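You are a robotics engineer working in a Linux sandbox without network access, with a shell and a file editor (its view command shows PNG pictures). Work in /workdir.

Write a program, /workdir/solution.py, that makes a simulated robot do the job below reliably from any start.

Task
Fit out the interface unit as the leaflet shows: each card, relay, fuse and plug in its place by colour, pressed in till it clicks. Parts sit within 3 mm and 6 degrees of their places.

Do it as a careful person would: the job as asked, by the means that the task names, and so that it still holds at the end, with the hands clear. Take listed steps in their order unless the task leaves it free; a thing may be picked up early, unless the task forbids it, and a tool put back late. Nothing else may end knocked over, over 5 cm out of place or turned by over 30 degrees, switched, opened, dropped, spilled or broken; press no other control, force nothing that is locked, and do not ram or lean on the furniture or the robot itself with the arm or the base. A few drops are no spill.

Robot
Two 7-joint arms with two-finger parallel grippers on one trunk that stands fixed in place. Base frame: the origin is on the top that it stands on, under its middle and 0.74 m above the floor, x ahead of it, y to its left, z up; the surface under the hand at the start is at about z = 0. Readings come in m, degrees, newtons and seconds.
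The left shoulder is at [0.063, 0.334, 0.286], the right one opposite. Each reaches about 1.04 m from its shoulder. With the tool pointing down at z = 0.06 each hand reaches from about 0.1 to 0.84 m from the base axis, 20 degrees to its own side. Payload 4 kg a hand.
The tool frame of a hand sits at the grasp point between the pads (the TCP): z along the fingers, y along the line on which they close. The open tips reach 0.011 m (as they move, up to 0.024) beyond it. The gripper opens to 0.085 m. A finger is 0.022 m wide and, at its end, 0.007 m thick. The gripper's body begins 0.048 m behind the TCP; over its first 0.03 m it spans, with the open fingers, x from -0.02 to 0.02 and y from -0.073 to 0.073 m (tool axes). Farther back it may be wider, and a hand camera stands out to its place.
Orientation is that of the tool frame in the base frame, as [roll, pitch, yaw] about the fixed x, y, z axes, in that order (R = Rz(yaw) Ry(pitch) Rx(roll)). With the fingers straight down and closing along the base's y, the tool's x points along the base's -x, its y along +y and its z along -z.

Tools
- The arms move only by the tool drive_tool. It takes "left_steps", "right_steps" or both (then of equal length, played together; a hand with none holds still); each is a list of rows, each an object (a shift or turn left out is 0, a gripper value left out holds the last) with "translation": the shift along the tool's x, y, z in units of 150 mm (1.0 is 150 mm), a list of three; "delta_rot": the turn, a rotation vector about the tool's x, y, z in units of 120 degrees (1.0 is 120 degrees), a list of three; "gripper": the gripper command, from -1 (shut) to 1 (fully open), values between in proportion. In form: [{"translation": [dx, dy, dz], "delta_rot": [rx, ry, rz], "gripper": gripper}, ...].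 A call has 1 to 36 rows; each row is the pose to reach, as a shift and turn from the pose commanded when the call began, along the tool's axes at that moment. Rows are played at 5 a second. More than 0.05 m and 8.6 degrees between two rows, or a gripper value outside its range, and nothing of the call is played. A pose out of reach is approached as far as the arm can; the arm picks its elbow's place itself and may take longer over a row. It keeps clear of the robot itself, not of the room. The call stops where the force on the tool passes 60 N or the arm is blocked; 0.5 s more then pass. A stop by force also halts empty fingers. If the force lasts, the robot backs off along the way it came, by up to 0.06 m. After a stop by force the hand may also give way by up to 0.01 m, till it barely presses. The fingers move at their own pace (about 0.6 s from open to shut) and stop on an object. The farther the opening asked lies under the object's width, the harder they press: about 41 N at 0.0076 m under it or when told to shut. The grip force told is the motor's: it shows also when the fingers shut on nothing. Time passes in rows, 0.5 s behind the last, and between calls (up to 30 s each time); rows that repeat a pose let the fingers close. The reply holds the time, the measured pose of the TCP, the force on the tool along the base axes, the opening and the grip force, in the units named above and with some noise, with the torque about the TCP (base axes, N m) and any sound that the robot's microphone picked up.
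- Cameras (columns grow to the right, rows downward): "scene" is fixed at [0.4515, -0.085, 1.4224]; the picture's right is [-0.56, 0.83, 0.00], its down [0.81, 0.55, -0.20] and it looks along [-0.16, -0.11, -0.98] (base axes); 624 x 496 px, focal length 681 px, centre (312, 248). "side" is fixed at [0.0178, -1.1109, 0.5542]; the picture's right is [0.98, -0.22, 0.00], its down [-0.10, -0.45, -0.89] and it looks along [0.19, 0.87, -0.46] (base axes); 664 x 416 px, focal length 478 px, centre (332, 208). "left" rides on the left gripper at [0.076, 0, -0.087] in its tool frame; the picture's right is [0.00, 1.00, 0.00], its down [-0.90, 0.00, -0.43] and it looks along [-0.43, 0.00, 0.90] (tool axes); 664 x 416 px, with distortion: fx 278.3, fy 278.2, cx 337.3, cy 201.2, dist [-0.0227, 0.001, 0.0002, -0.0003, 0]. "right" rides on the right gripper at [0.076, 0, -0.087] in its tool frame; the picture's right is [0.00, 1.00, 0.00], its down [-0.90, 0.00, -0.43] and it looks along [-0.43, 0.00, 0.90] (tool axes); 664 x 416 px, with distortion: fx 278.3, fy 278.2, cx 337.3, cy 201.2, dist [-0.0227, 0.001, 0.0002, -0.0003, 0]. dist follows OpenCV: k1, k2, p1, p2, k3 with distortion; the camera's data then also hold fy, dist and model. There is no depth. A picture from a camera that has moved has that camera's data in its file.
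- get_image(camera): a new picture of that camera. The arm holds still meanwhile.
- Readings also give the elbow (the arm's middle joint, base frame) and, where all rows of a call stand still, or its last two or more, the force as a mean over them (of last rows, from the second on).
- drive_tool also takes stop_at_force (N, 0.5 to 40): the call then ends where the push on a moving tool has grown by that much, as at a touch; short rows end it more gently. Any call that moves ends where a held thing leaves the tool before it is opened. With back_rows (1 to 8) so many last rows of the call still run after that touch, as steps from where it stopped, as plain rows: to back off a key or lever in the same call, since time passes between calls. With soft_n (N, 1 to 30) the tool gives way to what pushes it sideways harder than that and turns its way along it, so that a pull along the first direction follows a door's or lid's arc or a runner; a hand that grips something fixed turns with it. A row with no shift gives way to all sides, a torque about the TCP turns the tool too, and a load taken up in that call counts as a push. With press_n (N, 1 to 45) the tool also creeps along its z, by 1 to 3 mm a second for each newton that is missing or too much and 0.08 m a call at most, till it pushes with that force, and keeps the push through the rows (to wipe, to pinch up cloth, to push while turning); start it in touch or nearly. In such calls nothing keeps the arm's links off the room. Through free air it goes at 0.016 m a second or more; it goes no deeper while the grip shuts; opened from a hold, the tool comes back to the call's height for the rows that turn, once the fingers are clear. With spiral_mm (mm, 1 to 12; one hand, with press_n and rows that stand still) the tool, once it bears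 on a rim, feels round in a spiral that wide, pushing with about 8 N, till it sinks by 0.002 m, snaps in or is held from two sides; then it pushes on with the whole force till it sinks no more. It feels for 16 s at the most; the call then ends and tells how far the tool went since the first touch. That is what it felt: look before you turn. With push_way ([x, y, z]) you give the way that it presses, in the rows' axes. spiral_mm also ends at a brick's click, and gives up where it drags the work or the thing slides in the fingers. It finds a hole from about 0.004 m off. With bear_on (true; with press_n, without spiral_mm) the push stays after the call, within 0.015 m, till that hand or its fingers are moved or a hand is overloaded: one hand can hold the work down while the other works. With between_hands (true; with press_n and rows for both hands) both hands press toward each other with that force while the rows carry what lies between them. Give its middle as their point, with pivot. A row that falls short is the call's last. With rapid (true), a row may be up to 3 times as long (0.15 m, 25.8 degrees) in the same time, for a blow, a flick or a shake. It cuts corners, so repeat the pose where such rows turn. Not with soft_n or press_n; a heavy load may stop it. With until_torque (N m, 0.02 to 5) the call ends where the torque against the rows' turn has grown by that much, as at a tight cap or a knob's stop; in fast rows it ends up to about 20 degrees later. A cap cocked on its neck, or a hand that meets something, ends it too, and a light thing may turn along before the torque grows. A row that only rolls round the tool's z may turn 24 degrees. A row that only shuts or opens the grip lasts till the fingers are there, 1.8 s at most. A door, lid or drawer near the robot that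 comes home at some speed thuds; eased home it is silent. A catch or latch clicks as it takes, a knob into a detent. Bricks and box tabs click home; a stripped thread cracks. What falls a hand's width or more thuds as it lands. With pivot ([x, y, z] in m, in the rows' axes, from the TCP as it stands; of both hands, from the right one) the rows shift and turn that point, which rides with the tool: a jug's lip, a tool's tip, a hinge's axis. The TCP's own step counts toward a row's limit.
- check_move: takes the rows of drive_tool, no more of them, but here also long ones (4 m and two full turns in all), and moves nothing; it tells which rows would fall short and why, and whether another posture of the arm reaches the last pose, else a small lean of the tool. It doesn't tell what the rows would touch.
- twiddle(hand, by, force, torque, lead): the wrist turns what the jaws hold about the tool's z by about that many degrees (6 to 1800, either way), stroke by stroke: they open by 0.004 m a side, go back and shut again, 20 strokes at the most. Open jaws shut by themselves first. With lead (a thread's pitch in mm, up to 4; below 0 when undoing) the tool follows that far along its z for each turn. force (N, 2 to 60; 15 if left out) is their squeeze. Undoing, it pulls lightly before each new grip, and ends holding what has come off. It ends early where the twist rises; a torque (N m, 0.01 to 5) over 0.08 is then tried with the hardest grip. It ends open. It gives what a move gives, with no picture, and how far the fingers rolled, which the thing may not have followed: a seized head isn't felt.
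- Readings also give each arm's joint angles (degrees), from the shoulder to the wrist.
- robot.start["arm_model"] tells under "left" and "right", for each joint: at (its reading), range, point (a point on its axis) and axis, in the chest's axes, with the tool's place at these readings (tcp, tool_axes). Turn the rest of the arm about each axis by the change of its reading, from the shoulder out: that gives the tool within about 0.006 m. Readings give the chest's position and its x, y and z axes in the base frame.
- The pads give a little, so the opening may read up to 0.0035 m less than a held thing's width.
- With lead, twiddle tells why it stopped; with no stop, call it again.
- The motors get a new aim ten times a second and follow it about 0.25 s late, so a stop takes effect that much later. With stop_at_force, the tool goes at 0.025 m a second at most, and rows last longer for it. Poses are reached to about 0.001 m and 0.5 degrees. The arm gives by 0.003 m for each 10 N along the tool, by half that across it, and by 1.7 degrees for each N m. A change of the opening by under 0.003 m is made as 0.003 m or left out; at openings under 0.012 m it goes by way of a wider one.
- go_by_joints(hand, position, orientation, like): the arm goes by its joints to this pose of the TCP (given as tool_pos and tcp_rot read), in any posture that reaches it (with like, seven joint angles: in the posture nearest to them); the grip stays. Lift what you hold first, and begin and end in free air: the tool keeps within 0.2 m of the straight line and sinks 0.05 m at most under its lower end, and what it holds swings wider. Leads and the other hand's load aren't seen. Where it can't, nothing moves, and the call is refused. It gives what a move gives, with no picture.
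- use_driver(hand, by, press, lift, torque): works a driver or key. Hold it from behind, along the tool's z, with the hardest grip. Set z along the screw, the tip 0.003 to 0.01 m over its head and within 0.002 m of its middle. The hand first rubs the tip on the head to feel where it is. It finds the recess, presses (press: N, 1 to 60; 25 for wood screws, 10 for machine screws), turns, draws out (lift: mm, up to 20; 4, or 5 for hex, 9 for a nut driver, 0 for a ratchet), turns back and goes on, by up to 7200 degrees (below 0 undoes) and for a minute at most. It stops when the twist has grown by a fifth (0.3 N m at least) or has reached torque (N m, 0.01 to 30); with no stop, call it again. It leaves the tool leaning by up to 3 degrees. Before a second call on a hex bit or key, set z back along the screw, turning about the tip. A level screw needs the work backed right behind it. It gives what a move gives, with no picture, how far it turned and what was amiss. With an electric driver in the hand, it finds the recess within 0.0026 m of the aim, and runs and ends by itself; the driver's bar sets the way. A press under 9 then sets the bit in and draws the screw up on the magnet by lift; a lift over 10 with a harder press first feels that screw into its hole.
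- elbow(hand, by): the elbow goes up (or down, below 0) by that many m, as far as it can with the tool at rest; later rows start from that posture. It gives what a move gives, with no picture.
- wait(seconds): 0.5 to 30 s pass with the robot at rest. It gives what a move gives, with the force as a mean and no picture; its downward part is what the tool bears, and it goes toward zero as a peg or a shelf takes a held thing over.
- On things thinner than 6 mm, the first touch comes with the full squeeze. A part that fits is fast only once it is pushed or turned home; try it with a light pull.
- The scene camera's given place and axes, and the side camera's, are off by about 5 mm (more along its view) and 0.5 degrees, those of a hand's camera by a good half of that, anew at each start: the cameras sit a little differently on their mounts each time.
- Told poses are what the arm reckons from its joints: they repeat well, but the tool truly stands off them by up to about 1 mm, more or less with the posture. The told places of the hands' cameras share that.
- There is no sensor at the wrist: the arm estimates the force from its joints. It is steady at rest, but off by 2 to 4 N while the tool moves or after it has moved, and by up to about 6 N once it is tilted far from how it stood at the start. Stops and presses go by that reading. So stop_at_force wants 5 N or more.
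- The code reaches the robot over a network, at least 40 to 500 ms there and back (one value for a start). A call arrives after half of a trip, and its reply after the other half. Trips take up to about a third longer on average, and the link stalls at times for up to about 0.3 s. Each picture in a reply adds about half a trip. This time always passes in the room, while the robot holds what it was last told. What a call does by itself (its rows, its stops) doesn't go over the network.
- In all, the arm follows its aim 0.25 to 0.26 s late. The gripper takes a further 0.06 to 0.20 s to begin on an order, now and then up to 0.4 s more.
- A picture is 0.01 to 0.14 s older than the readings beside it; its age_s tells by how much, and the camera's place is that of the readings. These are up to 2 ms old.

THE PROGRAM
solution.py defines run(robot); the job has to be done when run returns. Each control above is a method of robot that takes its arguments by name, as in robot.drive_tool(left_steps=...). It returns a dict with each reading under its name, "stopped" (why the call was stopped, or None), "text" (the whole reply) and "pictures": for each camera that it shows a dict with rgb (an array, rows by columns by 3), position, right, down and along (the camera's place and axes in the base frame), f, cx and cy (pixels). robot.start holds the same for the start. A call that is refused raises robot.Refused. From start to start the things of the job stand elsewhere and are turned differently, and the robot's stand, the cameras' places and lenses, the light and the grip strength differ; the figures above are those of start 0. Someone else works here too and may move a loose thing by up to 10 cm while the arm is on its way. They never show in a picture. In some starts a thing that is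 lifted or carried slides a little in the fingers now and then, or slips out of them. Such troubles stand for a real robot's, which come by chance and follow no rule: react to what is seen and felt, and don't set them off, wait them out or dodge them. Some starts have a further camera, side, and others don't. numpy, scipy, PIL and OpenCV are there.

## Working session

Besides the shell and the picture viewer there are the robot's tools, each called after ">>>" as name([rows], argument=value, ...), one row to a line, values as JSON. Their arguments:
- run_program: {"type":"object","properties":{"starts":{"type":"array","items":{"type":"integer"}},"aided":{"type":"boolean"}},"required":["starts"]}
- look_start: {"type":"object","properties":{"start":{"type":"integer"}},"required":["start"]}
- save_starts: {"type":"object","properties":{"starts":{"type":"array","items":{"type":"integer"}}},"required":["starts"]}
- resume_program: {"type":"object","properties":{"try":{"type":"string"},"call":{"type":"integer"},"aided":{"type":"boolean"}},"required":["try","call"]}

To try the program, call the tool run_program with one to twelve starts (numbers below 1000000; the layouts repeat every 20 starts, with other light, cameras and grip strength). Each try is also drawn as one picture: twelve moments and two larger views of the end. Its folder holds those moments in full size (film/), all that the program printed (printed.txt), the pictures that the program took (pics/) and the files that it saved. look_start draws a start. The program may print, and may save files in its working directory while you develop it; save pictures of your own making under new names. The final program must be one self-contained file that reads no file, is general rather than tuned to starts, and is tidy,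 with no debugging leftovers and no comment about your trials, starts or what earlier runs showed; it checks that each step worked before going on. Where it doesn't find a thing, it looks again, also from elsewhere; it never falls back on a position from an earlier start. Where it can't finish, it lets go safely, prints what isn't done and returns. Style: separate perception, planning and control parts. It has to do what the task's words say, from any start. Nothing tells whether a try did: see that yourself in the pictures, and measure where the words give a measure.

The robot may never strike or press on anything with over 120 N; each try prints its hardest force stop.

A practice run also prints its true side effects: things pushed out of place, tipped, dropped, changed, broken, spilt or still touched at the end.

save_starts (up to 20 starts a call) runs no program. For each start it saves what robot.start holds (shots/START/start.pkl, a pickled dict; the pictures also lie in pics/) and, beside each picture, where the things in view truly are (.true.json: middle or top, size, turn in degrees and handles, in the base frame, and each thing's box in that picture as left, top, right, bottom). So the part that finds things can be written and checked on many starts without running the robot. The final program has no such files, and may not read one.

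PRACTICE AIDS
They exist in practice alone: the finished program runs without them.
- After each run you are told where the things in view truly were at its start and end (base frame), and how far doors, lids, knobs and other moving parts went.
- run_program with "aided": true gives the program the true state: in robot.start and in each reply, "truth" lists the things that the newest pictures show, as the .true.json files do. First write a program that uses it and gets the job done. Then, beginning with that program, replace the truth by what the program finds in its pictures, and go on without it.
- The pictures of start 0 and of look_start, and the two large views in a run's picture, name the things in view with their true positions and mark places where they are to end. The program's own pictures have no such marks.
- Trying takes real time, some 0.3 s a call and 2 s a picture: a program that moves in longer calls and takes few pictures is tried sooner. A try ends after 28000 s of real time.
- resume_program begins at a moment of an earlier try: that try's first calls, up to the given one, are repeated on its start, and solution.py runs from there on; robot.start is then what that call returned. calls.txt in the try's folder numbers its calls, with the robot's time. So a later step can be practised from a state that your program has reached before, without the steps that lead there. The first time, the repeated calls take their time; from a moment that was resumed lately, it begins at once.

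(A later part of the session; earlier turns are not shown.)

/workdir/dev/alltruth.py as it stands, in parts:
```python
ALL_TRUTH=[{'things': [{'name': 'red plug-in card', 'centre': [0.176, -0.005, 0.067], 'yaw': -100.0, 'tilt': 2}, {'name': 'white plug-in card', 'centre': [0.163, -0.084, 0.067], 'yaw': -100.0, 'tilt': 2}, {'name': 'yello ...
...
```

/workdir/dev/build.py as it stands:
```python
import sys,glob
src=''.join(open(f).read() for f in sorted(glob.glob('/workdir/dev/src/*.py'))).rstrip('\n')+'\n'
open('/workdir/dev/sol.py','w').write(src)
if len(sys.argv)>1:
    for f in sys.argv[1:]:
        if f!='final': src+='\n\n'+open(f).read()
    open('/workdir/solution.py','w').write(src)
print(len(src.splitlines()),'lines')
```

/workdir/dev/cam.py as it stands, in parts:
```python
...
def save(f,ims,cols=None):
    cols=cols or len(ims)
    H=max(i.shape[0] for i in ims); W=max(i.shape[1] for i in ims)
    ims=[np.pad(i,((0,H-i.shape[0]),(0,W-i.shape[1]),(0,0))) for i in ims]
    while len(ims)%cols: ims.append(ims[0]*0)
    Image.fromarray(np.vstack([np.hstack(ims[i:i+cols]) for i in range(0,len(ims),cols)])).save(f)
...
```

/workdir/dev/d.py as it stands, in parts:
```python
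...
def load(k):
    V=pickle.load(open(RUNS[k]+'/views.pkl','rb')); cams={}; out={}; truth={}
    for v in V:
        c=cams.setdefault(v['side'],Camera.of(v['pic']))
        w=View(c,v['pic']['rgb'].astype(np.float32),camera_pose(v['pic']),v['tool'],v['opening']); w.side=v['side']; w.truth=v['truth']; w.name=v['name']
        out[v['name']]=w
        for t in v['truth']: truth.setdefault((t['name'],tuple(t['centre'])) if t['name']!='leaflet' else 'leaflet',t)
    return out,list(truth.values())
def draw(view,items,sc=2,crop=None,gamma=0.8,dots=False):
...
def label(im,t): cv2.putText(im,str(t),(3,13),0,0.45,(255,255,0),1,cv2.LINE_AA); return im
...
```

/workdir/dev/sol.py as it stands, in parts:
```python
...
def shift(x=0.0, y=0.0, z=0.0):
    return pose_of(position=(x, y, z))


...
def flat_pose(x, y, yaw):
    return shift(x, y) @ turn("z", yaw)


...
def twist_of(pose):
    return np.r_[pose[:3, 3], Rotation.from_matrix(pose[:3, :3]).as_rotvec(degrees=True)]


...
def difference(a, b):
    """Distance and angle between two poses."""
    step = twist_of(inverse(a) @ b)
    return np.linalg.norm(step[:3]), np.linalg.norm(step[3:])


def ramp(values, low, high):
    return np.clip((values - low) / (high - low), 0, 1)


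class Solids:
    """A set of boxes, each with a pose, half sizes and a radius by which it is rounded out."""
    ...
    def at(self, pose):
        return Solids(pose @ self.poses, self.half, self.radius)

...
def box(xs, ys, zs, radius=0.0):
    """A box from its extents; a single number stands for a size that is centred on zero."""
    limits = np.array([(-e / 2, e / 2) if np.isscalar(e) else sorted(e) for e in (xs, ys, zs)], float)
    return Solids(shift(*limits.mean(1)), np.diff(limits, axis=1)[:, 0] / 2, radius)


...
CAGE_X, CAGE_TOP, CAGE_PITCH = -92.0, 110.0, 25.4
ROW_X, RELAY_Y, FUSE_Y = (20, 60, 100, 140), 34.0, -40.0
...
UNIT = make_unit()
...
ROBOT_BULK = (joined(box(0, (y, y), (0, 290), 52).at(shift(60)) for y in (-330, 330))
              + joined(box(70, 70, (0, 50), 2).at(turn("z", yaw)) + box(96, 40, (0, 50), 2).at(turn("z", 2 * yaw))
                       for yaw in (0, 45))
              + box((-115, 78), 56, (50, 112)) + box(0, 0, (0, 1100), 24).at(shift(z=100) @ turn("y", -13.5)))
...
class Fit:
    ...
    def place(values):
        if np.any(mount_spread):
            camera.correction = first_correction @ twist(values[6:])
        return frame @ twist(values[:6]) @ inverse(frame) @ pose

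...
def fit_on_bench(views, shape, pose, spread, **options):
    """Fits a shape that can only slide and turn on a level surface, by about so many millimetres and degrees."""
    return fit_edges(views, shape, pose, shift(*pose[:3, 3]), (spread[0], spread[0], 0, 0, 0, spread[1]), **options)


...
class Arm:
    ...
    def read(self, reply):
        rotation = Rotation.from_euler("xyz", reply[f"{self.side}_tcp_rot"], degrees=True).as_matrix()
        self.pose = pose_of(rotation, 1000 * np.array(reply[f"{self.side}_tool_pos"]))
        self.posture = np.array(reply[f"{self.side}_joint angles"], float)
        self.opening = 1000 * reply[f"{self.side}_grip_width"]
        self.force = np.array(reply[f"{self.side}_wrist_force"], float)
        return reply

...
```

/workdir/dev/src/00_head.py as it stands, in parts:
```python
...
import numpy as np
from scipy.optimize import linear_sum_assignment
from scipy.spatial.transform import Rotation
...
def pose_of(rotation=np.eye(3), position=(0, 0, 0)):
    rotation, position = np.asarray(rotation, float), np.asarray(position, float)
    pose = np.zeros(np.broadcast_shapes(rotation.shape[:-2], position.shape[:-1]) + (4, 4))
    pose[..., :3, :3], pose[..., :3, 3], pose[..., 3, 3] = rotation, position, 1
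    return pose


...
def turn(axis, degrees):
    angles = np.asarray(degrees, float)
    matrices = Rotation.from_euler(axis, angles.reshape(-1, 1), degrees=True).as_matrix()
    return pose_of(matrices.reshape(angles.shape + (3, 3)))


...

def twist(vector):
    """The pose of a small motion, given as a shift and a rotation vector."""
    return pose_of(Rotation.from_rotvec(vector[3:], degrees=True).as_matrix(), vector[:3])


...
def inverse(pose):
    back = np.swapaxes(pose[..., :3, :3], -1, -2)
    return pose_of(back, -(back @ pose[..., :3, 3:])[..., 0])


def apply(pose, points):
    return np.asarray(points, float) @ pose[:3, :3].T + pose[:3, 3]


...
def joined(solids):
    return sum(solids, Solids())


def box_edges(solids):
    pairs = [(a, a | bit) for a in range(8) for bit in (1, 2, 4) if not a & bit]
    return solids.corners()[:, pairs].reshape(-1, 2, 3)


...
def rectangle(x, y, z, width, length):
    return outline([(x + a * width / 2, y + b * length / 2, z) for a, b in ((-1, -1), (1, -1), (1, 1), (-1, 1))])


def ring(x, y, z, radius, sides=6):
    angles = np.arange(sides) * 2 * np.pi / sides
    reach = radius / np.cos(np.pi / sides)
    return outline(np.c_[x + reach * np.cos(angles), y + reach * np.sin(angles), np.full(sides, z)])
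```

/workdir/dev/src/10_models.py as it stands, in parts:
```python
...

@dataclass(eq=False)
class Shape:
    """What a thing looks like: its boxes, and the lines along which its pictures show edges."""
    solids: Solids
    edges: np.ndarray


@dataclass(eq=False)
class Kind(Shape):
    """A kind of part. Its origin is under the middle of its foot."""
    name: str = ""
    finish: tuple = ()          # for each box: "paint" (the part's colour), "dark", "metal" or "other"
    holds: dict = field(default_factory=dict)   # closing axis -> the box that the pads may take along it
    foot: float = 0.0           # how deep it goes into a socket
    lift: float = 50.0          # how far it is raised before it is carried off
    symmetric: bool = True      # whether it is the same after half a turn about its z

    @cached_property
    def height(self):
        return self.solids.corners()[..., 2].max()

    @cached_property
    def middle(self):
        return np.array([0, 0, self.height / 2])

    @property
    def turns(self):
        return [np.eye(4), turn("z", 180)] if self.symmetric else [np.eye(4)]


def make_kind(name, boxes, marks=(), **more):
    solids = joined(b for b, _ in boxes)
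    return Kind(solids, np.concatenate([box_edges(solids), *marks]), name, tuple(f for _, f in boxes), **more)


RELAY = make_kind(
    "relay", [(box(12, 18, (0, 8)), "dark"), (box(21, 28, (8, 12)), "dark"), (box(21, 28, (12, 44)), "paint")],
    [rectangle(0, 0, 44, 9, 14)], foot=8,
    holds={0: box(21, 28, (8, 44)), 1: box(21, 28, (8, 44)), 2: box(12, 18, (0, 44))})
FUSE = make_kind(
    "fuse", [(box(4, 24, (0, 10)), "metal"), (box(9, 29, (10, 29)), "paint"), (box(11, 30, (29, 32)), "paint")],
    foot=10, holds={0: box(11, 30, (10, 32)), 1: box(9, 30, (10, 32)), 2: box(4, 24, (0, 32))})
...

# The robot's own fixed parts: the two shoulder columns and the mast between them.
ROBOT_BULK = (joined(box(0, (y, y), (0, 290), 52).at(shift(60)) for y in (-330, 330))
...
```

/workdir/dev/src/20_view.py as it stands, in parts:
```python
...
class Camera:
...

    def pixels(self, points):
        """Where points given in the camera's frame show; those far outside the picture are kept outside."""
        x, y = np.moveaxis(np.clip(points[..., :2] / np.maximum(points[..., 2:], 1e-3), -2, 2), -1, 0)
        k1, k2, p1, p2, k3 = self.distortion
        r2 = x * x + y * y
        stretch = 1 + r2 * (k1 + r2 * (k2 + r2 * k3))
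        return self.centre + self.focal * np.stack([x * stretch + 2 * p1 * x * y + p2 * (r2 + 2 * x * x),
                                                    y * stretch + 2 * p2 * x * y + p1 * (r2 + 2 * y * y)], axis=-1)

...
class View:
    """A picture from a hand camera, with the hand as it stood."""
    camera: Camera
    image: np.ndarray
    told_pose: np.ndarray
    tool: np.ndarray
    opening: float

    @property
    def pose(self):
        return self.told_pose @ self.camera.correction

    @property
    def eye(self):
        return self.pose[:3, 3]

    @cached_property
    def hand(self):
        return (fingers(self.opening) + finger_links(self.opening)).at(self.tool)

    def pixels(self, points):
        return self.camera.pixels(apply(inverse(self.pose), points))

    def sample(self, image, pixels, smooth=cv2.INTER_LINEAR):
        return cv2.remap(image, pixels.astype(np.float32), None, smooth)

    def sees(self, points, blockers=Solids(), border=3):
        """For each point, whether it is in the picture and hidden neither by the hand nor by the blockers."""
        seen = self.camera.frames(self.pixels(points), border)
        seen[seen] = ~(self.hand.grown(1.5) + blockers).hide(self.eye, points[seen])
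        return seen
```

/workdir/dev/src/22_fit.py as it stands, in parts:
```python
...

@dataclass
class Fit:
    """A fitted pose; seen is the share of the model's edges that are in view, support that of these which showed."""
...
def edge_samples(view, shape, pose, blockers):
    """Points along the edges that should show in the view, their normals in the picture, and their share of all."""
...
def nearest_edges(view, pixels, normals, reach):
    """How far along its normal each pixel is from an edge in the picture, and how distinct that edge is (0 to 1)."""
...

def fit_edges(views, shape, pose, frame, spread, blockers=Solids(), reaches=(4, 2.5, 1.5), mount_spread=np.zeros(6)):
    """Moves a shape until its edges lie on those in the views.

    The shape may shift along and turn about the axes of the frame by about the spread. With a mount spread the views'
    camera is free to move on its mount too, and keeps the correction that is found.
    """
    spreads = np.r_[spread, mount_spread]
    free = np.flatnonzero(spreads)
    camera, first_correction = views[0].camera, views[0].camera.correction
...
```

```bash
cd /workdir; cat > dev/src/21_colour.py <<'EOF'
# ======================================================================================================================
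# Perception: colours, and searching for a shape by them
# ======================================================================================================================

BENCH_TINT = np.array([0.08, 0.0, -0.16])   # log of the bench top's red, green and blue over its green, in white light
HUES = {"red": 2, "orange": 24, "yellow": 47, "green": 128, "teal": 180, "blue": 218, "purple": 270, "pink": 337}


def balance_camera(view):
    """Takes the camera's colour cast from the commonest tint on the bench."""
    spots = np.array([(x, y, 0.0) for x in range(0, 440, 5) for y in range(-450, 450, 5)])
    logs = np.log(view.sample(view.image, view.pixels(spots[view.sees(spots, ROBOT_BULK)])[None])[0] + 1)
    tints = (logs - logs[:, 1:2])[logs[:, 1] > np.median(logs[:, 1]) - 0.3]
    crowds = [np.sum(np.linalg.norm(tints - tint, axis=1) < 0.04) for tint in tints[::20]]
    nearby = np.linalg.norm(tints - tints[::20][np.argmax(crowds)], axis=1) < 0.05
    view.camera.gains = np.exp(BENCH_TINT - tints[nearby].mean(0))


def evidence(view, finish):
    """For each pixel, how much it looks like the finish, from -1 to 1."""
    if finish not in view.evidence:
        view.evidence[finish] = (2 * likeness(view, finish) - 1).astype(np.float32)
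    return view.evidence[finish]


def likeness(view, finish):
    hue, saturation, brightness = view.colours
    if finish == "dark":
        return ramp(brightness, 0.62, 0.42)
    if finish == "grey":
        return ramp(saturation, 0.16, 0.10) * ramp(brightness, 0.40, 0.55)
    if finish == "bench":
        return ramp(np.abs(hue - 40), 22, 12) * ramp(saturation, 0.10, 0.16) * ramp(saturation, 0.48, 0.38)
    return ramp(np.abs((hue - HUES[finish] + 180) % 360 - 180), 22, 12) * ramp(saturation, 0.15, 0.3)


def silhouette(solids, finishes, eye, level, origin, cell, size):
    """The boxes as the eye sees them on a level plane: for each cell the index of the nearest box, or -1."""
    corners = solids.corners()
    cells = (eye + (corners - eye) * (level - eye[2]) / (corners[..., 2:] - eye[2]))[..., :2] - origin
    image = np.zeros((size, size), np.uint8)
    order = np.lexsort((-np.linalg.norm(solids.poses[:, :3, 3] - eye, axis=1), corners[..., 2].max(1).round()))
    for i in order:
        cv2.fillConvexPoly(image, cv2.convexHull((cells[i] * 16 / cell).astype(np.int32)), int(i) + 1, shift=4)
    return image.astype(int) - 1


def search(views, solids, finishes, poses, radius, level, cell, blockers=Solids()):
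    """Slides coloured boxes over the views, up to the radius from each of the poses, which share one place.

    Returns for each pose the best one found and the area, in square millimetres, that speaks for it there less the area
    that speaks against it. A finish with a leading minus is one that the box's place must not have.
    """
    centre = np.mean([solids.at(pose).poses[:, :2, 3].mean(0) for pose in poses], axis=0)
    extent = max(np.abs(solids.at(pose).corners()[..., :2] - centre).max() for pose in poses)
    half, slack = int(1.25 * extent / cell) + 4, (np.broadcast_to(radius, 2) / cell).astype(int)
    axes = [centre[i] + cell * np.arange(-half - slack[i], half + slack[i] + 1) for i in range(2)]
    spots = np.stack([*np.meshgrid(*axes), np.full((len(axes[1]), len(axes[0])), level)], axis=-1)
    scores = np.zeros((len(poses), 2 * slack[1] + 1, 2 * slack[0] + 1), np.float32)
    for view in views:
        seen = view.sees(spots.reshape(-1, 3), blockers).reshape(spots.shape[:2])
        maps = {finish: view.sample(evidence(view, finish), view.pixels(spots)) * seen for finish in set(finishes) if finish}
        for score, pose in zip(scores, poses):
            drawn = silhouette(solids.at(pose), finishes, view.eye, level, centre - half * cell, cell, 2 * half + 1)
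            for finish, values in maps.items():
                mask = np.array([own == finish for own in finishes] + [False], np.float32)[drawn]
                score += cv2.matchTemplate(values, mask, cv2.TM_CCORR)
    results = []
    for score, pose in zip(scores, poses):
        offset = (np.unravel_index(score.argmax(), score.shape)[::-1] - slack) * cell
        results.append((score.max() * cell ** 2 / len(views), shift(*offset) @ pose))
    return results


EOF
python3 - <<'EOF'
p='/workdir/dev/src/20_view.py'; s=open(p).read()
s=s.replace('''    opening: float

''','''    opening: float
    evidence: dict = field(default_factory=dict)

''',1)
s=s.replace('''    def pixels(self, points):
        return self.camera.pixels(apply''','''    @cached_property
    def colours(self):
        """Hue, saturation and brightness of each pixel, with the colour cast and the exposure taken out."""
        smooth = cv2.GaussianBlur(self.image, (0, 0), 0.6) * self.camera.gains.astype(np.float32)
        hue, saturation, brightness = cv2.split(cv2.cvtColor(smooth, cv2.COLOR_RGB2HSV))
        return hue, saturation, brightness / np.percentile(brightness[::4, ::4], 75)

    def pixels(self, points):
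        return self.camera.pixels(apply''')
open(p,'w').write(s)
EOF
cat > dev/t.py <<'EOF'
from d import *
from alltruth import ALL_TRUTH
S=box((-22,162),148,(0,10)); F=['grey']
for i,x in enumerate(ROW_X):
    S+=box((x-14,x+14),(RELAY_Y-32,RELAY_Y+32),(16,32))+box((x-10,x+10),(FUSE_Y-19,FUSE_Y+19),(10,26)); F+=['dark','dark' if i<2 else '']
S+=box((CAGE_X-60,CAGE_X+60),100,(23,24)); F+=['dark']
S=S.at(shift(0,0,0))
ims=[]; CAL={}
for k in range(20):
    V,T=load(k); t=time.time()
    balance_camera(V['mid']); balance_camera(V['left'])
    R=search([V['mid']],S,F,[flat_pose(320,0,a) for a in range(0,360,5)],(200,400),28,4,ROBOT_BULK)
    R.sort(key=lambda r:-r[0]); sc,pose=R[0]
    other=[r[0] for r in R if difference(r[1],pose)[1]>25][0]
    f=fit_on_bench([V['mid']],UNIT,pose,(6,3),reaches=(5,3,2))
    out='%d sc %d/%d t %.1f sup %.2f seen %.2f'%(k,sc,other,time.time()-t,f.support,f.seen)
    ims.append(label(draw(V['mid'],[(UNIT,f.pose)],1,320),k))
    CAL[k]={}
    for side in 'RL':
        vs=[V['cal%s%d'%(side,i)] for i in range(3) if 'cal%s%d'%(side,i) in V]
        g=fit_on_bench(vs,UNIT,f.pose,(8,1.5),reaches=(12,9,6,4,2.5,1.5,1.5),mount_spread=(4,4,4,.5,.5,.5))
        out+=' | %s %s %.2f sup %.2f %s'%(side,g.pose[:2,3],np.degrees(np.arctan2(g.pose[1,0],g.pose[0,0])),g.support,twist_of(vs[0].camera.correction).round(1))
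        CAL[k][side]=(g.pose,vs[0].camera.correction,vs[0].camera.gains)
    print(out)
pickle.dump(CAL,open('/workdir/dev/cal.pkl','wb'))
save('/workdir/view/a.png',ims,5)
EOF
python3 dev/t.py
```

```text
0 sc 21088/11859 t 0.9 sup 0.23 seen 1.00 | R [ 315.78 -214.01] -85.89 sup 0.17 [-1.6  5.5  2.9  1.4  0.3 -0.2] | L [ 315.71 -213.92] -86.45 sup 0.19 [ 2.6 -0.7  2.   0.  -0.2 -0.2]
1 sc 24728/10063 t 0.7 sup 0.67 seen 1.00 | R [319.61  17.76] -90.53 sup 0.78 [-0.8  0.3 -2.7  0.  -0.1  0.4] | L [320.13  16.99] -89.68 sup 0.82 [-1.2 -2.4 -1.2  0.4 -0.2 -0.3]
2 sc 26366/12695 t 0.7 sup 0.21 seen 1.00 | R [315.71  20.74] -86.63 sup 0.22 [ 6.1  0.5 -1.7  0.  -1.1 -0.6] | L [315.39  20.56] -87.26 sup 0.27 [-0.8 -0.6 -5.8 -0.4  0.2 -0.3]
3 sc 13837/4528 t 0.6 sup 0.25 seen 0.96 | R [312.13 252.72] -85.38 sup 0.17 [ 4.6 -0.4 -1.3 -0.1 -0.7 -0.4] | L [314.72 253.88] -87.04 sup 0.15 [-2.5 -0.1 -1.2 -0.3  0.3 -0.2]
4 sc 17815/7032 t 0.6 sup 0.28 seen 0.95 | R [318.79 257.24] -89.00 sup 0.27 [-6.2  2.8  2.9  1.   0.8  0.3] | L [316.57 258.52] -87.57 sup 0.17 [ 2.6  1.8  2.8  0.2 -0.5 -0.2]
5 sc 20684/8426 t 0.9 sup 0.53 seen 1.00 | R [314.54 120.38] -90.05 sup 0.45 [ 3.4 -0.8  4.1 -0.2 -0.2 -0.2] | L [320.71 121.35] -89.45 sup 0.31 [-7.6 -4.8  3.4 -0.7  1.1  0.3]
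6 sc 19773/8029 t 0.5 sup 0.22 seen 1.00 | R [266.75 206.32] -86.04 sup 0.21 [ 1.8  0.5 -0.1  0.2 -0.1 -0.1] | L [266.42 208.62] -87.05 sup 0.22 [-1.2 -1.   2.   0.2  0.5 -0.2]
7 sc 19278/12006 t 0.6 sup 0.20 seen 1.00 | R [ 318.06 -218.37] -87.04 sup 0.17 [ 1.6  4.  -3.   0.6 -0.  -0.4] | L [ 319.25 -223.12] -87.57 sup 0.23 [-8.   5.3 -1.9  1.6  1.2 -0.3]
8 sc 17288/10273 t 0.7 sup 0.39 seen 1.00 | R [ 319.28 -215.87] -90.41 sup 0.36 [-1.2  1.  -2.8  0.2 -0.   0.2] | L [ 319.57 -214.75] -90.10 sup 0.41 [ 0.2 -0.6 -1.1 -0.1 -0.1  0.2]
9 sc 17274/7660 t 0.7 sup 0.25 seen 1.00 | R [318.91 158.98] -89.59 sup 0.55 [-2.6  1.2  2.2  0.  -0.1 -0.5] | L [315.49 159.88] -87.45 sup 0.24 [-6.3  0.1  2.7  0.1  1.1 -0.2]
10 sc 20726/8256 t 0.7 sup 0.43 seen 1.00 | R [319.36 157.61] -90.20 sup 0.51 [ 1.7 -0.3  0.3  0.1  0.2 -0. ] | L [319.91 157.61] -89.88 sup 0.47 [ 1.3 -1.4 -2.1 -0.2  0.1 -0.3]
11 sc 21181/7823 t 0.7 sup 0.23 seen 1.00 | R [313.83 156.16] -86.50 sup 0.21 [-0.6 -0.1  3.6 -0.   0.2 -0. ] | L [316.52 153.06] -87.17 sup 0.21 [ 2.7  3.1  0.7  0.8 -0.5 -0.1]
12 sc 16271/3522 t 1.2 sup 0.30 seen 1.00 | R [319.92  67.56] -89.44 sup 0.75 [ 2.8 -0.3  6.8  0.1  0.3 -0.5] | L [315.7   66.96] -87.81 sup 0.38 [-2.2  1.9 -4.3  0.6  0.5 -0.5]
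13 sc 13854/5836 t 0.7 sup 0.26 seen 0.96 | R [316.72 254.67] -86.69 sup 0.21 [ 5.2 -0.7 -6.3 -0.  -0.9 -0.5] | L [316.97 253.04] -87.62 sup 0.21 [-2.7  0.2 -6.6 -0.2  0.4 -0.2]
14 sc 19959/7260 t 0.8 sup 0.60 seen 1.00 | R [321.02 118.41] -89.83 sup 0.82 [ 1.9  0.2 -3.6 -0.1  0.2 -0.3] | L [320.58 118.46] -90.42 sup 0.80 [ 2.5 -0.2  4.6  0.5 -0.1  0.1]
15 sc 26380/11024 t 0.9 sup 0.84 seen 1.00 | R [321.27  18.63] -90.45 sup 0.77 [ 2.1 -0.   0.7 -0.2 -0.3  0.5] | L [320.38  18.35] -90.11 sup 0.56 [-1.6 -4.  -1.   0.1  0.4  0.3]
16 sc 17927/10759 t 0.7 sup 0.20 seen 1.00 | R [ 312.29 -212.48] -85.88 sup 0.18 [-0.7  2.4  4.3  1.2  0.  -0.1] | L [ 314.43 -209.93] -86.04 sup 0.21 [ 0.5 -3.   5.9 -0.8 -0.1 -0.1]
17 sc 26135/11293 t 0.6 sup 0.70 seen 1.00 | R [320.29  19.05] -90.38 sup 0.79 [ 0.7  0.4 -2.3 -0.4 -0.5  0.3] | L [320.6   18.99] -90.08 sup 0.73 [-1.  -0.2 -2.9  0.1  0.  -0.1]
18 sc 19934/6515 t 0.6 sup 0.61 seen 1.00 | R [319.82 119.05] -90.16 sup 0.79 [ 2.3 -1.2 -4.2 -0.2  0.1  0. ] | L [318.6  117.48] -90.94 sup 0.71 [ 1.3 -2.4 -1.3 -0.4 -0.3  0.8]
19 sc 13919/5007 t 0.7 sup 0.26 seen 0.95 | R [312.43 255.94] -86.47 sup 0.20 [ 1.  -0.9 -2.8 -0.2 -0.5 -0.5] | L [314.54 255.79] -87.90 sup 0.25 [ 1.5  4.2 -0.1  0.4 -0.1 -0.4]
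```

View /workdir/view/a.png

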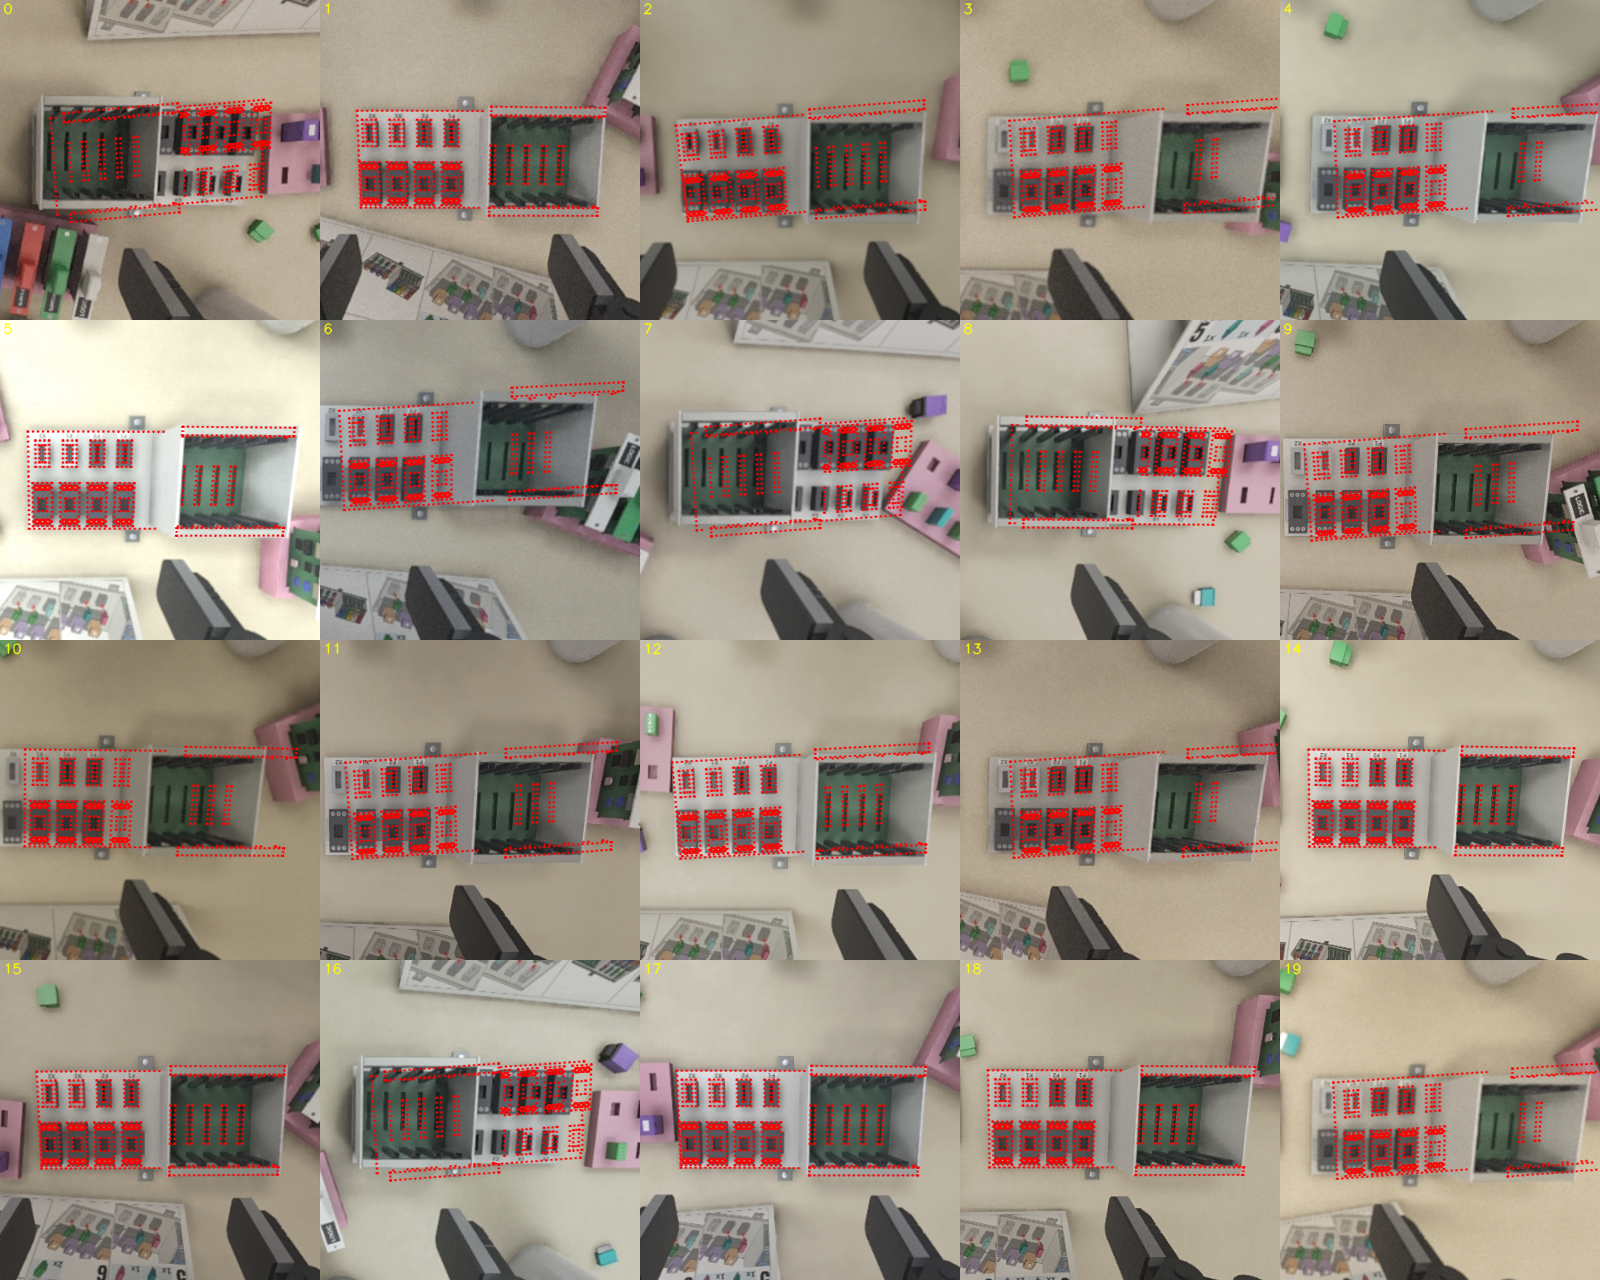

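```bash
cd /workdir; python3 - <<'EOF'
p='dev/src/10_models.py'; s=open(p).read()
a=s.index("@dataclass(eq=False)\nclass Shape"); b=s.index("# The robot's own fixed parts")
new='''class Shape:
    """What a thing looks like: its boxes with the finish of each, and the lines along which pictures show edges."""

    def __init__(self, boxes, edges):
        self.solids = joined(solid for solid, _ in boxes)
        self.finishes = [finish for _, finish in boxes]
        self.edges = np.concatenate(edges)


class Kind(Shape):
    """A kind of part. Its origin is under the middle of its foot, and "paint" stands for the colour of each part.

    holds: for each axis along which the fingers may close, the box that the pads can take
    foot: how deep it goes into its socket
    lift: how far it is raised before it is carried off
    """

    def __init__(self, name, boxes, marks, holds, foot, lift=50.0, symmetric=True):
        super().__init__(boxes, [box_edges(solid) for solid, _ in boxes] + marks)
        self.name, self.holds, self.foot, self.lift = name, holds, foot, lift
        self.turns = [np.eye(4), turn("z", 180)] if symmetric else [np.eye(4)]
        self.height = self.solids.corners()[..., 2].max()
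        self.middle = np.array([0, 0, self.height / 2])


RELAY = Kind("relay", [(box(12, 18, (0, 8)), "dark"), (box(21, 28, (8, 12)), "dark"), (box(21, 28, (12, 44)), "paint")],
             [rectangle(0, 0, 44, 9, 14)], foot=8,
             holds={0: box(21, 28, (8, 44)), 1: box(21, 28, (8, 44)), 2: box(12, 18, (0, 44))})
FUSE = Kind("fuse", [(box(4, 24, (0, 10)), "grey"), (box(9, 29, (10, 29)), "paint"), (box(11, 30, (29, 32)), "paint")],
            [], foot=10, holds={0: box(11, 30, (10, 32)), 1: box(9, 30, (10, 32)), 2: box(4, 24, (0, 32))})
PLUG = Kind("plug", [(box(8, 24, (0, 9)), "paint"), (box(15, 27, (9, 28)), "paint")],
            [ring(0, 5 * i, 28.5, 1.9, 4) for i in range(-2, 3)], foot=9,
            holds={0: box(15, 27, (9, 28)), 1: box(15, 27, (9, 28)), 2: box(8, 24, (0, 28))})
CARD = Kind("card", [(box(6, (-22, 34), (0, 8)), None), (box(10, (-28, 40), (8, 18)), None),
                     (box(1.6, 100, (11, 98)), "green"), (box(24, 120, (98, 100.5)), "paint"),
                     (box(18, (-48, -18), (100.5, 101.1)), "dark"), (box(14, 30, (100.5, 120.5)), "paint")],
            [ring(0, y, 101, 2.6) for y in (-55, 55)], foot=8, lift=140, symmetric=False,
            holds={1: box(14, 30, (100.5, 120.5))})

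# The sockets of the unit in the order of the leaflet: the kind each takes and the pose of a part that sits home in it.
CAGE_X, CAGE_TOP, CAGE_PITCH = -92.0, 110.0, 25.4
ROW_X, RELAY_Y, FUSE_Y = (20, 60, 100, 140), 34.0, -40.0
SOCKETS = ([(CARD, shift(CAGE_X + CAGE_PITCH * i, 0, 16)) for i in range(-2, 3)]
           + [(RELAY, shift(x, RELAY_Y, 24)) for x in ROW_X]
           + [(FUSE, shift(x, FUSE_Y, 16)) for x in ROW_X[:2]]
           + [(PLUG, shift(x, FUSE_Y, 17)) for x in ROW_X[2:]])
COLOURS = {CARD: ("red", "white", "yellow", "green", "blue"), RELAY: ("orange", "orange", "purple", "purple"),
           FUSE: ("pink", "teal"), PLUG: ("green", "green")}


def make_unit():
    boxes = [(box(324, 148, (0, 10)), "grey"), (box((CAGE_X - 66, CAGE_X + 66), 120, (10, 24)), "dark")]
    edges = [rectangle(0, 0, 10, 324, 148)]
    for i, x in enumerate(ROW_X):
        boxes += [(box((x - 14, x + 14), (RELAY_Y - 32, RELAY_Y + 32), (16, 32)), "dark"),
                  (box((x - 10, x + 10), (FUSE_Y - 19, FUSE_Y + 19), (10, 26)), "dark" if i < 2 else None)]
        edges += [rectangle(x, RELAY_Y, 32, 27.9, 63.8), rectangle(x, RELAY_Y, 32, 12.7, 18.7),
                  rectangle(x, FUSE_Y, 26, 19.8, 37.7), rectangle(x, FUSE_Y, 26, 4.5 if i < 2 else 8.5, 24.5)]
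        edges += [ring(x + dx, RELAY_Y + dy, 33, 2.8) for dx in (-8, 0, 8) for dy in (-25, 25)]
    for side in (-1, 1):
        rail = box((CAGE_X - 66, CAGE_X + 66), (54.5 * side, 64 * side), (98, CAGE_TOP))
        boxes += [(box((CAGE_X + 66 * side, CAGE_X + 68.5 * side), 132, (10, CAGE_TOP)), None), (rail, "grey")]
        boxes += [(box(8.8, (47 * side, 54 * side), (24, 108)).at(shift(seat[0, 3])), "dark") for _, seat in SOCKETS[:5]]
        edges.append(box_edges(rail))
    return Shape(boxes, edges + [rectangle(seat[0, 3], 6, 24, 6.6, 56.6) for _, seat in SOCKETS[:5]])


UNIT = make_unit()
UNIT_BULK = (box(324, 148, (0, 10)) + box(22, 190, (0, 8)) + box((CAGE_X - 69, CAGE_X + 69), 132, (0, CAGE_TOP))
             + box((6, 160), (RELAY_Y - 32, RELAY_Y + 32), (0, 33)) + box((10, 150), (FUSE_Y - 19, FUSE_Y + 19), (0, 26)))

# The holder for the small parts, with the pose of a part that stands in each pocket.
HOLDER_TOP = 16.0
POCKETS = [(kind, shift(x, y, HOLDER_TOP - kind.foot))
           for y, kinds in ((32, [RELAY] * 4), (-32, [PLUG, FUSE] * 2)) for x, kind in zip((-69, -23, 23, 69), kinds)]
HOLDER = Shape([(box(190, 120, (0, HOLDER_TOP)), "pink")],
               [box_edges(box(190, 120, (0, HOLDER_TOP)))]
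               + [rectangle(*seat[:2, 3], HOLDER_TOP, *(2 * kind.solids.half[0, :2] + 2)) for kind, seat in POCKETS])

# The rack for the cards, with the pose of a card in each slot.
SLOTS = [shift(40 * i, 0, 6) for i in range(-2, 3)]
RACK = Shape([(box(200, 120, (0, 40)), "pink")], [box_edges(box(200, 120, (0, 40)))])

'''
open(p,'w').write(s[:a]+new+s[b:])

p='dev/src/22_fit.py'; s=open(p).read()
a=s.index("def fit_edges(")
new='''def fit_edges(views, shape, pose, frame, spread, blockers=Solids(), reaches=(4, 2.5, 1.5)):
    """Moves a shape, along and about the axes of the frame by about the spread, until its edges lie on those seen."""
    spread = np.asarray(spread, float)
    free = np.flatnonzero(spread)
    state, result = np.zeros(6), Fit(pose)

    def place(values):
        return frame @ twist(values) @ inverse(frame) @ pose

    for reach in reaches:
        current, targets, shares = place(state), [], []
        for view in views:
            points, normals, share = edge_samples(view, shape, current, blockers)
            shares.append(share)
            if len(points):
                offsets, weights = nearest_edges(view, view.pixels(points), normals, reach)
                goals = (view.pixels(points) * normals).sum(1) + offsets
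                targets.append((view, apply(inverse(current), points), normals, goals, weights))
        if not targets:
            break

        def errors(values):
            moved = place(values)
            return np.concatenate([(view.pixels(apply(moved, points)) * normals).sum(1) - goals
                                   for view, points, normals, goals, _ in targets])

        start, weights = errors(state), np.concatenate([target[-1] for target in targets])
        slopes = np.array([errors(state + 0.01 * np.eye(6)[i]) - start for i in free]).T / 0.01
        prior, step = np.diag(spread[free] ** -2.0), np.zeros(len(free))
        for scale in reach * np.array([0.8, 0.6, 0.4, 0.3, 0.3, 0.3]):
            weighted = slopes.T * weights / (1 + ((start + slopes @ step) / scale) ** 2) ** 2
            step = np.linalg.solve(weighted @ slopes + prior, -weighted @ start - prior @ state[free])
        state[free] += step
        support = np.mean(weights * np.exp(-((start + slopes @ step) / 0.7) ** 2))
        result = Fit(place(state), support, max(shares))
    return result


def fit_upright(views, shape, pose, slide, swivel, rise=0.0, lean=0.0, **options):
    """Fits a shape that rests on something level: it may slide and swivel by about so much, and perhaps rise and lean."""
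    return fit_edges(views, shape, pose, shift(*pose[:3, 3]), (slide, slide, rise, lean, lean, swivel), **options)


def calibrate(views, fits):
    """Corrects the mount of the views' camera so that its fits of the unit agree on one level pose, and returns that."""
    camera, points = views[0].camera, UNIT.edges.reshape(-1, 3)
    seen = [points[view.sees(apply(fit.pose, points))] for view, fit in zip(views, fits)]
    targets = [view.pixels(apply(fit.pose, own))[::6] for view, fit, own in zip(views, fits, seen)]

    def errors(values):
        camera.correction = twist(values[3:])
        return np.concatenate([(view.pixels(apply(flat_pose(*values[:3]), own[::6])) - target).ravel()
                               for view, own, target in zip(views, seen, targets)] + [values[3:] / MOUNT_SPREAD])

    first = fits[0].pose
    values = least_squares(errors, np.r_[first[:2, 3], heading(first), np.zeros(6)], loss="soft_l1").x
    misfit = np.sqrt(np.mean(errors(values)[:-6] ** 2))
    return flat_pose(*values[:3]), misfit


'''
s=s[:a]+new
s=s.replace('''@dataclass
class Fit:''','''MOUNT_SPREAD = np.array([2, 2, 2, 0.2, 0.2, 0.2])


@dataclass
class Fit:''').replace("====\n\n\nMOUNT","====\n\nMOUNT")
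open(p,'w').write(s)

p='dev/src/00_head.py'; s=open(p).read()
s=s.replace("import linear_sum_assignment","import least_squares, linear_sum_assignment")
s=s.replace('''def twist(vector):''','''def heading(pose):
    return np.degrees(np.arctan2(pose[1, 0], pose[0, 0]))


def swivelled(pose, angles):
    """The pose turned about the vertical through its origin, once for each angle."""
    return shift(*pose[:3, 3]) @ turn("z", angles) @ pose_of(pose[:3, :3])


def twist(vector):''')
open(p,'w').write(s)

p='dev/src/21_colour.py'; s=open(p).read()
a=s.index("def silhouette(")
new='''def silhouette(solids, eye, level, origin, cell, size):
    """The boxes as the eye sees them on a level plane: for each cell the index of the nearest box, or -1."""
    corners = solids.corners()
    cells = (eye + (corners - eye) * (level - eye[2]) / (corners[..., 2:] - eye[2]))[..., :2] - origin
    image = np.zeros((size, size), np.uint8)
    order = np.lexsort((-np.linalg.norm(solids.poses[:, :3, 3] - eye, axis=1), corners[..., 2].max(1).round()))
    for i in order:
        cv2.fillConvexPoly(image, cv2.convexHull((cells[i] * 16 / cell).astype(np.int32)), int(i) + 1, shift=4)
    return image.astype(int) - 1


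def search(views, shape, poses, radius, level, cell, blockers=Solids(), paint=None):
    """Slides a shape over the views, as they show a level plane, up to the radius from each of the poses.

    Returns the best match for each pose, best first, with the area (square mm) whose colours speak for it less the
    area that speaks against it.
    """
    finishes = [paint if finish == "paint" else finish for finish in shape.finishes]
    corners = np.concatenate([shape.solids.at(pose).corners().reshape(-1, 3) for pose in poses])
    centre = (corners.min(0) + corners.max(0))[:2] / 2
    half = int(1.2 * np.abs(corners[:, :2] - centre).max() / cell) + 6
    slack = np.ceil(np.broadcast_to(radius, 2) / cell).astype(int)
    axes = [centre[i] + cell * np.arange(-half - slack[i], half + slack[i] + 1) for i in range(2)]
    spots = np.stack([*np.meshgrid(*axes), np.full((len(axes[1]), len(axes[0])), level)], axis=-1)
    scores = np.zeros((len(poses), 2 * slack[1] + 1, 2 * slack[0] + 1), np.float32)
    for view in views:
        seen, pixels = view.sees(spots.reshape(-1, 3), blockers).reshape(spots.shape[:2]), view.pixels(spots)
        maps = {finish: view.sample(evidence(view, finish), pixels) * seen for finish in set(finishes) - {None}}
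        for score, pose in zip(scores, poses):
            drawn = silhouette(shape.solids.at(pose), view.eye, level, centre - half * cell, cell, 2 * half + 1)
            for finish, values in maps.items():
                mask = np.array([own == finish for own in finishes] + [False], np.float32)[drawn]
                score += cv2.matchTemplate(values, mask, cv2.TM_CCORR)
    offsets = [(np.unravel_index(score.argmax(), score.shape)[::-1] - slack) * cell for score in scores]
    return sorted(((score.max() * cell ** 2 / len(views), shift(*offset) @ pose)
                   for score, offset, pose in zip(scores, offsets, poses)), key=lambda match: -match[0])


def search_twice(views, shape, pose, radius, swivel, level, **options):
    """A wide search for a large shape, and a fine one from there, where the shape's perspective is right."""
    if np.max(radius) > 50:
        pose = search(views, shape, swivelled(pose, np.arange(-swivel, swivel + 1, 5)), radius, level, 5, **options)[0][1]
    pose = search(views, shape, swivelled(pose, np.arange(-8, 9, 2)), 50, level, 3, **options)[0][1]
    return search(views, shape, swivelled(pose, np.arange(-2, 2.1, 0.5)), 6, level, 1.5, **options)[0]


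'''
open(p,'w').write(s[:a]+new)
EOF
cat > dev/t.py <<'EOF'
from d import *
ims=[]; CAL={}
for k in range(20):
    V,T=load(k); t=time.time()
    balance_camera(V['mid']); balance_camera(V['left'])
    sc,pose=search_twice([V['mid']],UNIT,flat_pose(320,0,-90),(200,400),180,28,blockers=ROBOT_BULK)
    f=fit_upright([V['mid']],UNIT,pose,4,1,4,0.5,reaches=(3,2,1.5))
    out='%2d sc %d t %.1f sup %.2f'%(k,sc,time.time()-t,f.support)
    ims.append(label(draw(V['mid'],[(UNIT,f.pose)],1,320),k))
    CAL[k]={}
    for side in 'RL':
        vs=[V['cal%s%d'%(side,i)] for i in range(3) if 'cal%s%d'%(side,i) in V]
        fits=[fit_upright([v],UNIT,search_twice([v],UNIT,pose,20,0,28)[1],4,1,4,0.5,reaches=(5,4,3,2,1.5)) for v in vs]
        g,mis=calibrate(vs,fits)
        out+=' | %s %s %.2f mis %.2f sup %s %s'%(side,g[:2,3].round(1),heading(g),mis,np.array([f.support for f in fits]),twist_of(vs[0].camera.correction).round(1))
        CAL[k][side]=(g,vs[0].camera.correction,vs[0].camera.gains)
    print(out)
pickle.dump(CAL,open('/workdir/dev/cal.pkl','wb'))
save('/workdir/view/a.png',ims,5)
EOF
python3 dev/t.py
```

```text
 0 sc 31158 t 1.0 sup 0.83 | R [ 319.8 -183.4] -90.29 mis 0.15 sup [0.8  0.84 0.83] [ 0.5  0.3  3.4  0.2 -0.2 -0.1] | L [ 319.7 -182. ] -89.92 mis 0.10 sup [0.81 0.83 0.81] [ 0.5 -1.4  2.5 -0.   0.1  0.1]
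 1 sc 32661 t 0.9 sup 0.82 | R [319.5  17.8] -90.25 mis 0.12 sup [0.84 0.78 0.77] [-1.2  0.3 -2.8  0.   0.   0.2] | L [320.  17.] -89.94 mis 0.14 sup [0.83 0.85 0.83] [-1.3 -2.7 -1.2  0.3 -0.2 -0.1]
 2 sc 32301 t 0.9 sup 0.72 | R [319.6  18.9] -89.74 mis 0.35 sup [0.77 0.71 0.73] [-0.   1.  -2.3  0.1  0.   0. ] | L [319.7  17.6] -90.08 mis 0.07 sup [0.82 0.83 0.82] [-2.6 -0.5 -2.6  0.   0.1 -0. ]
 3 sc 24193 t 0.9 sup 0.67 | R [320.6 218.9] -90.14 mis 0.23 sup [0.75 0.67 0.69] [ 1.2 -0.7  5.6 -0.1  0.5  0.1] | L [319.3 218.5] -89.96 mis 0.25 sup [0.78 0.78 0.78] [-3.1  0.7  2.4 -0.  -0.1 -0.1]
 4 sc 28608 t 0.9 sup 0.80 | R [320.4 216.9] -90.35 mis 0.19 sup [0.84 0.77 0.77] [-3.5 -2.6  3.3 -0.   0.   0.4] | L [320.9 217.6] -90.00 mis 0.22 sup [0.74 0.75 0.76] [ 1.   1.7  0.7 -0.1 -0.5 -0.1]
 5 sc 30841 t 1.0 sup 0.73 | R [318.7 117.8] -90.10 mis 0.14 sup [0.77 0.78 0.75] [-0.6  1.3  4.3 -0.3 -0.3 -0.1] | L [319.6 118. ] -90.05 mis 0.16 sup [0.72 0.76 0.72] [ 0.3 -2.5  5.8  0.3  0.2  0.1]
 6 sc 29742 t 1.2 sup 0.72 | R [271.  169.2] -90.11 mis 0.07 sup [0.81 0.76 0.7 ] [ 1.4  0.7 -0.7  0.2 -0.1 -0. ] | L [270.  168.2] -90.13 mis 0.18 sup [0.85 0.8  0.83] [ 1.1 -0.2 -4.3  0.3  0.1 -0. ]
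 7 sc 30583 t 1.2 sup 0.78 | R [ 318.8 -181.7] -89.78 mis 0.12 sup [0.79 0.79 0.77] [-2.5  2.7  1.9 -0.2 -0.2 -0. ] | L [ 319.4 -181.6] -89.80 mis 0.12 sup [0.8  0.84 0.8 ] [ 0.3 -4.4 -1.5  0.1  0.1  0. ]
 8 sc 27476 t 1.2 sup 0.84 | R [ 319.3 -183.2] -90.40 mis 0.92 sup [0.82 0.53 0.48] [-0.6 -0.8 -1.1 -0.1 -0.1  0.2] | L [ 319.7 -182.7] -89.89 mis 0.08 sup [0.79 0.83 0.83] [ 0.3 -0.5 -1.2 -0.1 -0.1  0. ]
 9 sc 26789 t 1.2 sup 0.79 | R [319.6 118.9] -90.04 mis 0.19 sup [0.85 0.85 0.81] [-2.7  1.6  1.7  0.1 -0.1 -0.1] | L [320.1 118.3] -89.74 mis 0.04 sup [0.85 0.84 0.84] [-0.3  0.2 -2.8 -0.   0.   0. ]
10 sc 31698 t 1.1 sup 0.69 | R [319.2 117.5] -90.10 mis 0.19 sup [0.8  0.74 0.74] [ 2.  -0.4 -0.1  0.1  0.1 -0.2] | L [320.  117.5] -90.03 mis 0.15 sup [0.79 0.82 0.77] [ 0.9 -0.9 -2.2 -0.2  0.2 -0.1]
11 sc 32026 t 1.2 sup 0.79 | R [319.8 119. ] -89.71 mis 0.14 sup [0.85 0.83 0.79] [ 0.8  0.3  2.5  0.  -0.1 -0.1] | L [321.8 118.9] -88.20 mis 0.82 sup [0.39 0.81 0.81] [ 2.6 -5.9  4.1 -0.8 -0.2 -2.2]
12 sc 24678 t 1.0 sup 0.82 | R [320.4  67.5] -89.94 mis 0.22 sup [0.83 0.58 0.81] [ 2.9 -0.   6.8  0.1  0.1 -0. ] | L [319.9  67.7] -89.70 mis 0.21 sup [0.83 0.87 0.84] [ 0.5  0.4 -5.7  0.3 -0.  -0.4]
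13 sc 22955 t 1.1 sup 0.78 | R [320.8 218.1] -90.27 mis 0.11 sup [0.84 0.78 0.79] [-0.3 -2.3 -3.6 -0.1  0.1  0.1] | L [320.1 217.9] -90.12 mis 0.10 sup [0.81 0.83 0.82] [ 0.5 -0.1 -2.2  0.1  0.1 -0.1]
14 sc 28635 t 1.1 sup 0.80 | R [321.2 118.4] -90.06 mis 0.13 sup [0.87 0.84 0.81] [ 1.7  0.3 -3.7 -0.1  0.2 -0. ] | L [320.6 118.5] -90.25 mis 0.18 sup [0.84 0.82 0.81] [ 2.7  0.2  4.8  0.5 -0.1 -0. ]
15 sc 35009 t 0.9 sup 0.85 | R [321.   18.7] -89.99 mis 0.18 sup [0.85 0.77 0.79] [ 1.3  0.4  0.7 -0.1 -0.1  0.1] | L [320.4  18.4] -89.97 mis 0.25 sup [0.6  0.64 0.56] [-1.  -3.7 -0.9  0.1  0.3  0.1]
16 sc 29937 t 1.1 sup 0.84 | R [ 319.1 -182.8] -89.99 mis 0.11 sup [0.83 0.85 0.85] [-0.1 -2.7 -2.5  0.1 -0.1 -0. ] | L [ 319.4 -182.1] -89.98 mis 0.16 sup [0.85 0.84 0.81] [ 0.5  0.8  0.4 -0.2 -0.1  0. ]
17 sc 34784 t 1.0 sup 0.86 | R [320.2  19.1] -90.07 mis 0.16 sup [0.86 0.78 0.79] [ 0.1  0.9 -2.2 -0.3 -0.3 -0. ] | L [320.6  19. ] -90.18 mis 0.10 sup [0.71 0.81 0.71] [-0.7 -0.2 -2.9  0.1 -0.   0. ]
18 sc 28266 t 1.1 sup 0.82 | R [319.9 119. ] -90.25 mis 0.21 sup [0.87 0.82 0.81] [ 2.  -0.8 -4.5 -0.1  0.1  0.1] | L [319.  117.5] -90.28 mis 0.36 sup [0.83 0.84 0.8 ] [ 0.9 -2.4 -1.5 -0.3 -0.1  0.1]
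19 sc 22285 t 0.9 sup 0.73 | R [318.2 217.4] -89.75 mis 0.13 sup [0.8  0.71 0.74] [-2.6 -0.7 -7.1 -0.1  0.   0.1] | L [319.1 217.4] -90.07 mis 0.12 sup [0.83 0.84 0.85] [ 0.6  1.7  1.3 -0.   0.1 -0.1]
```

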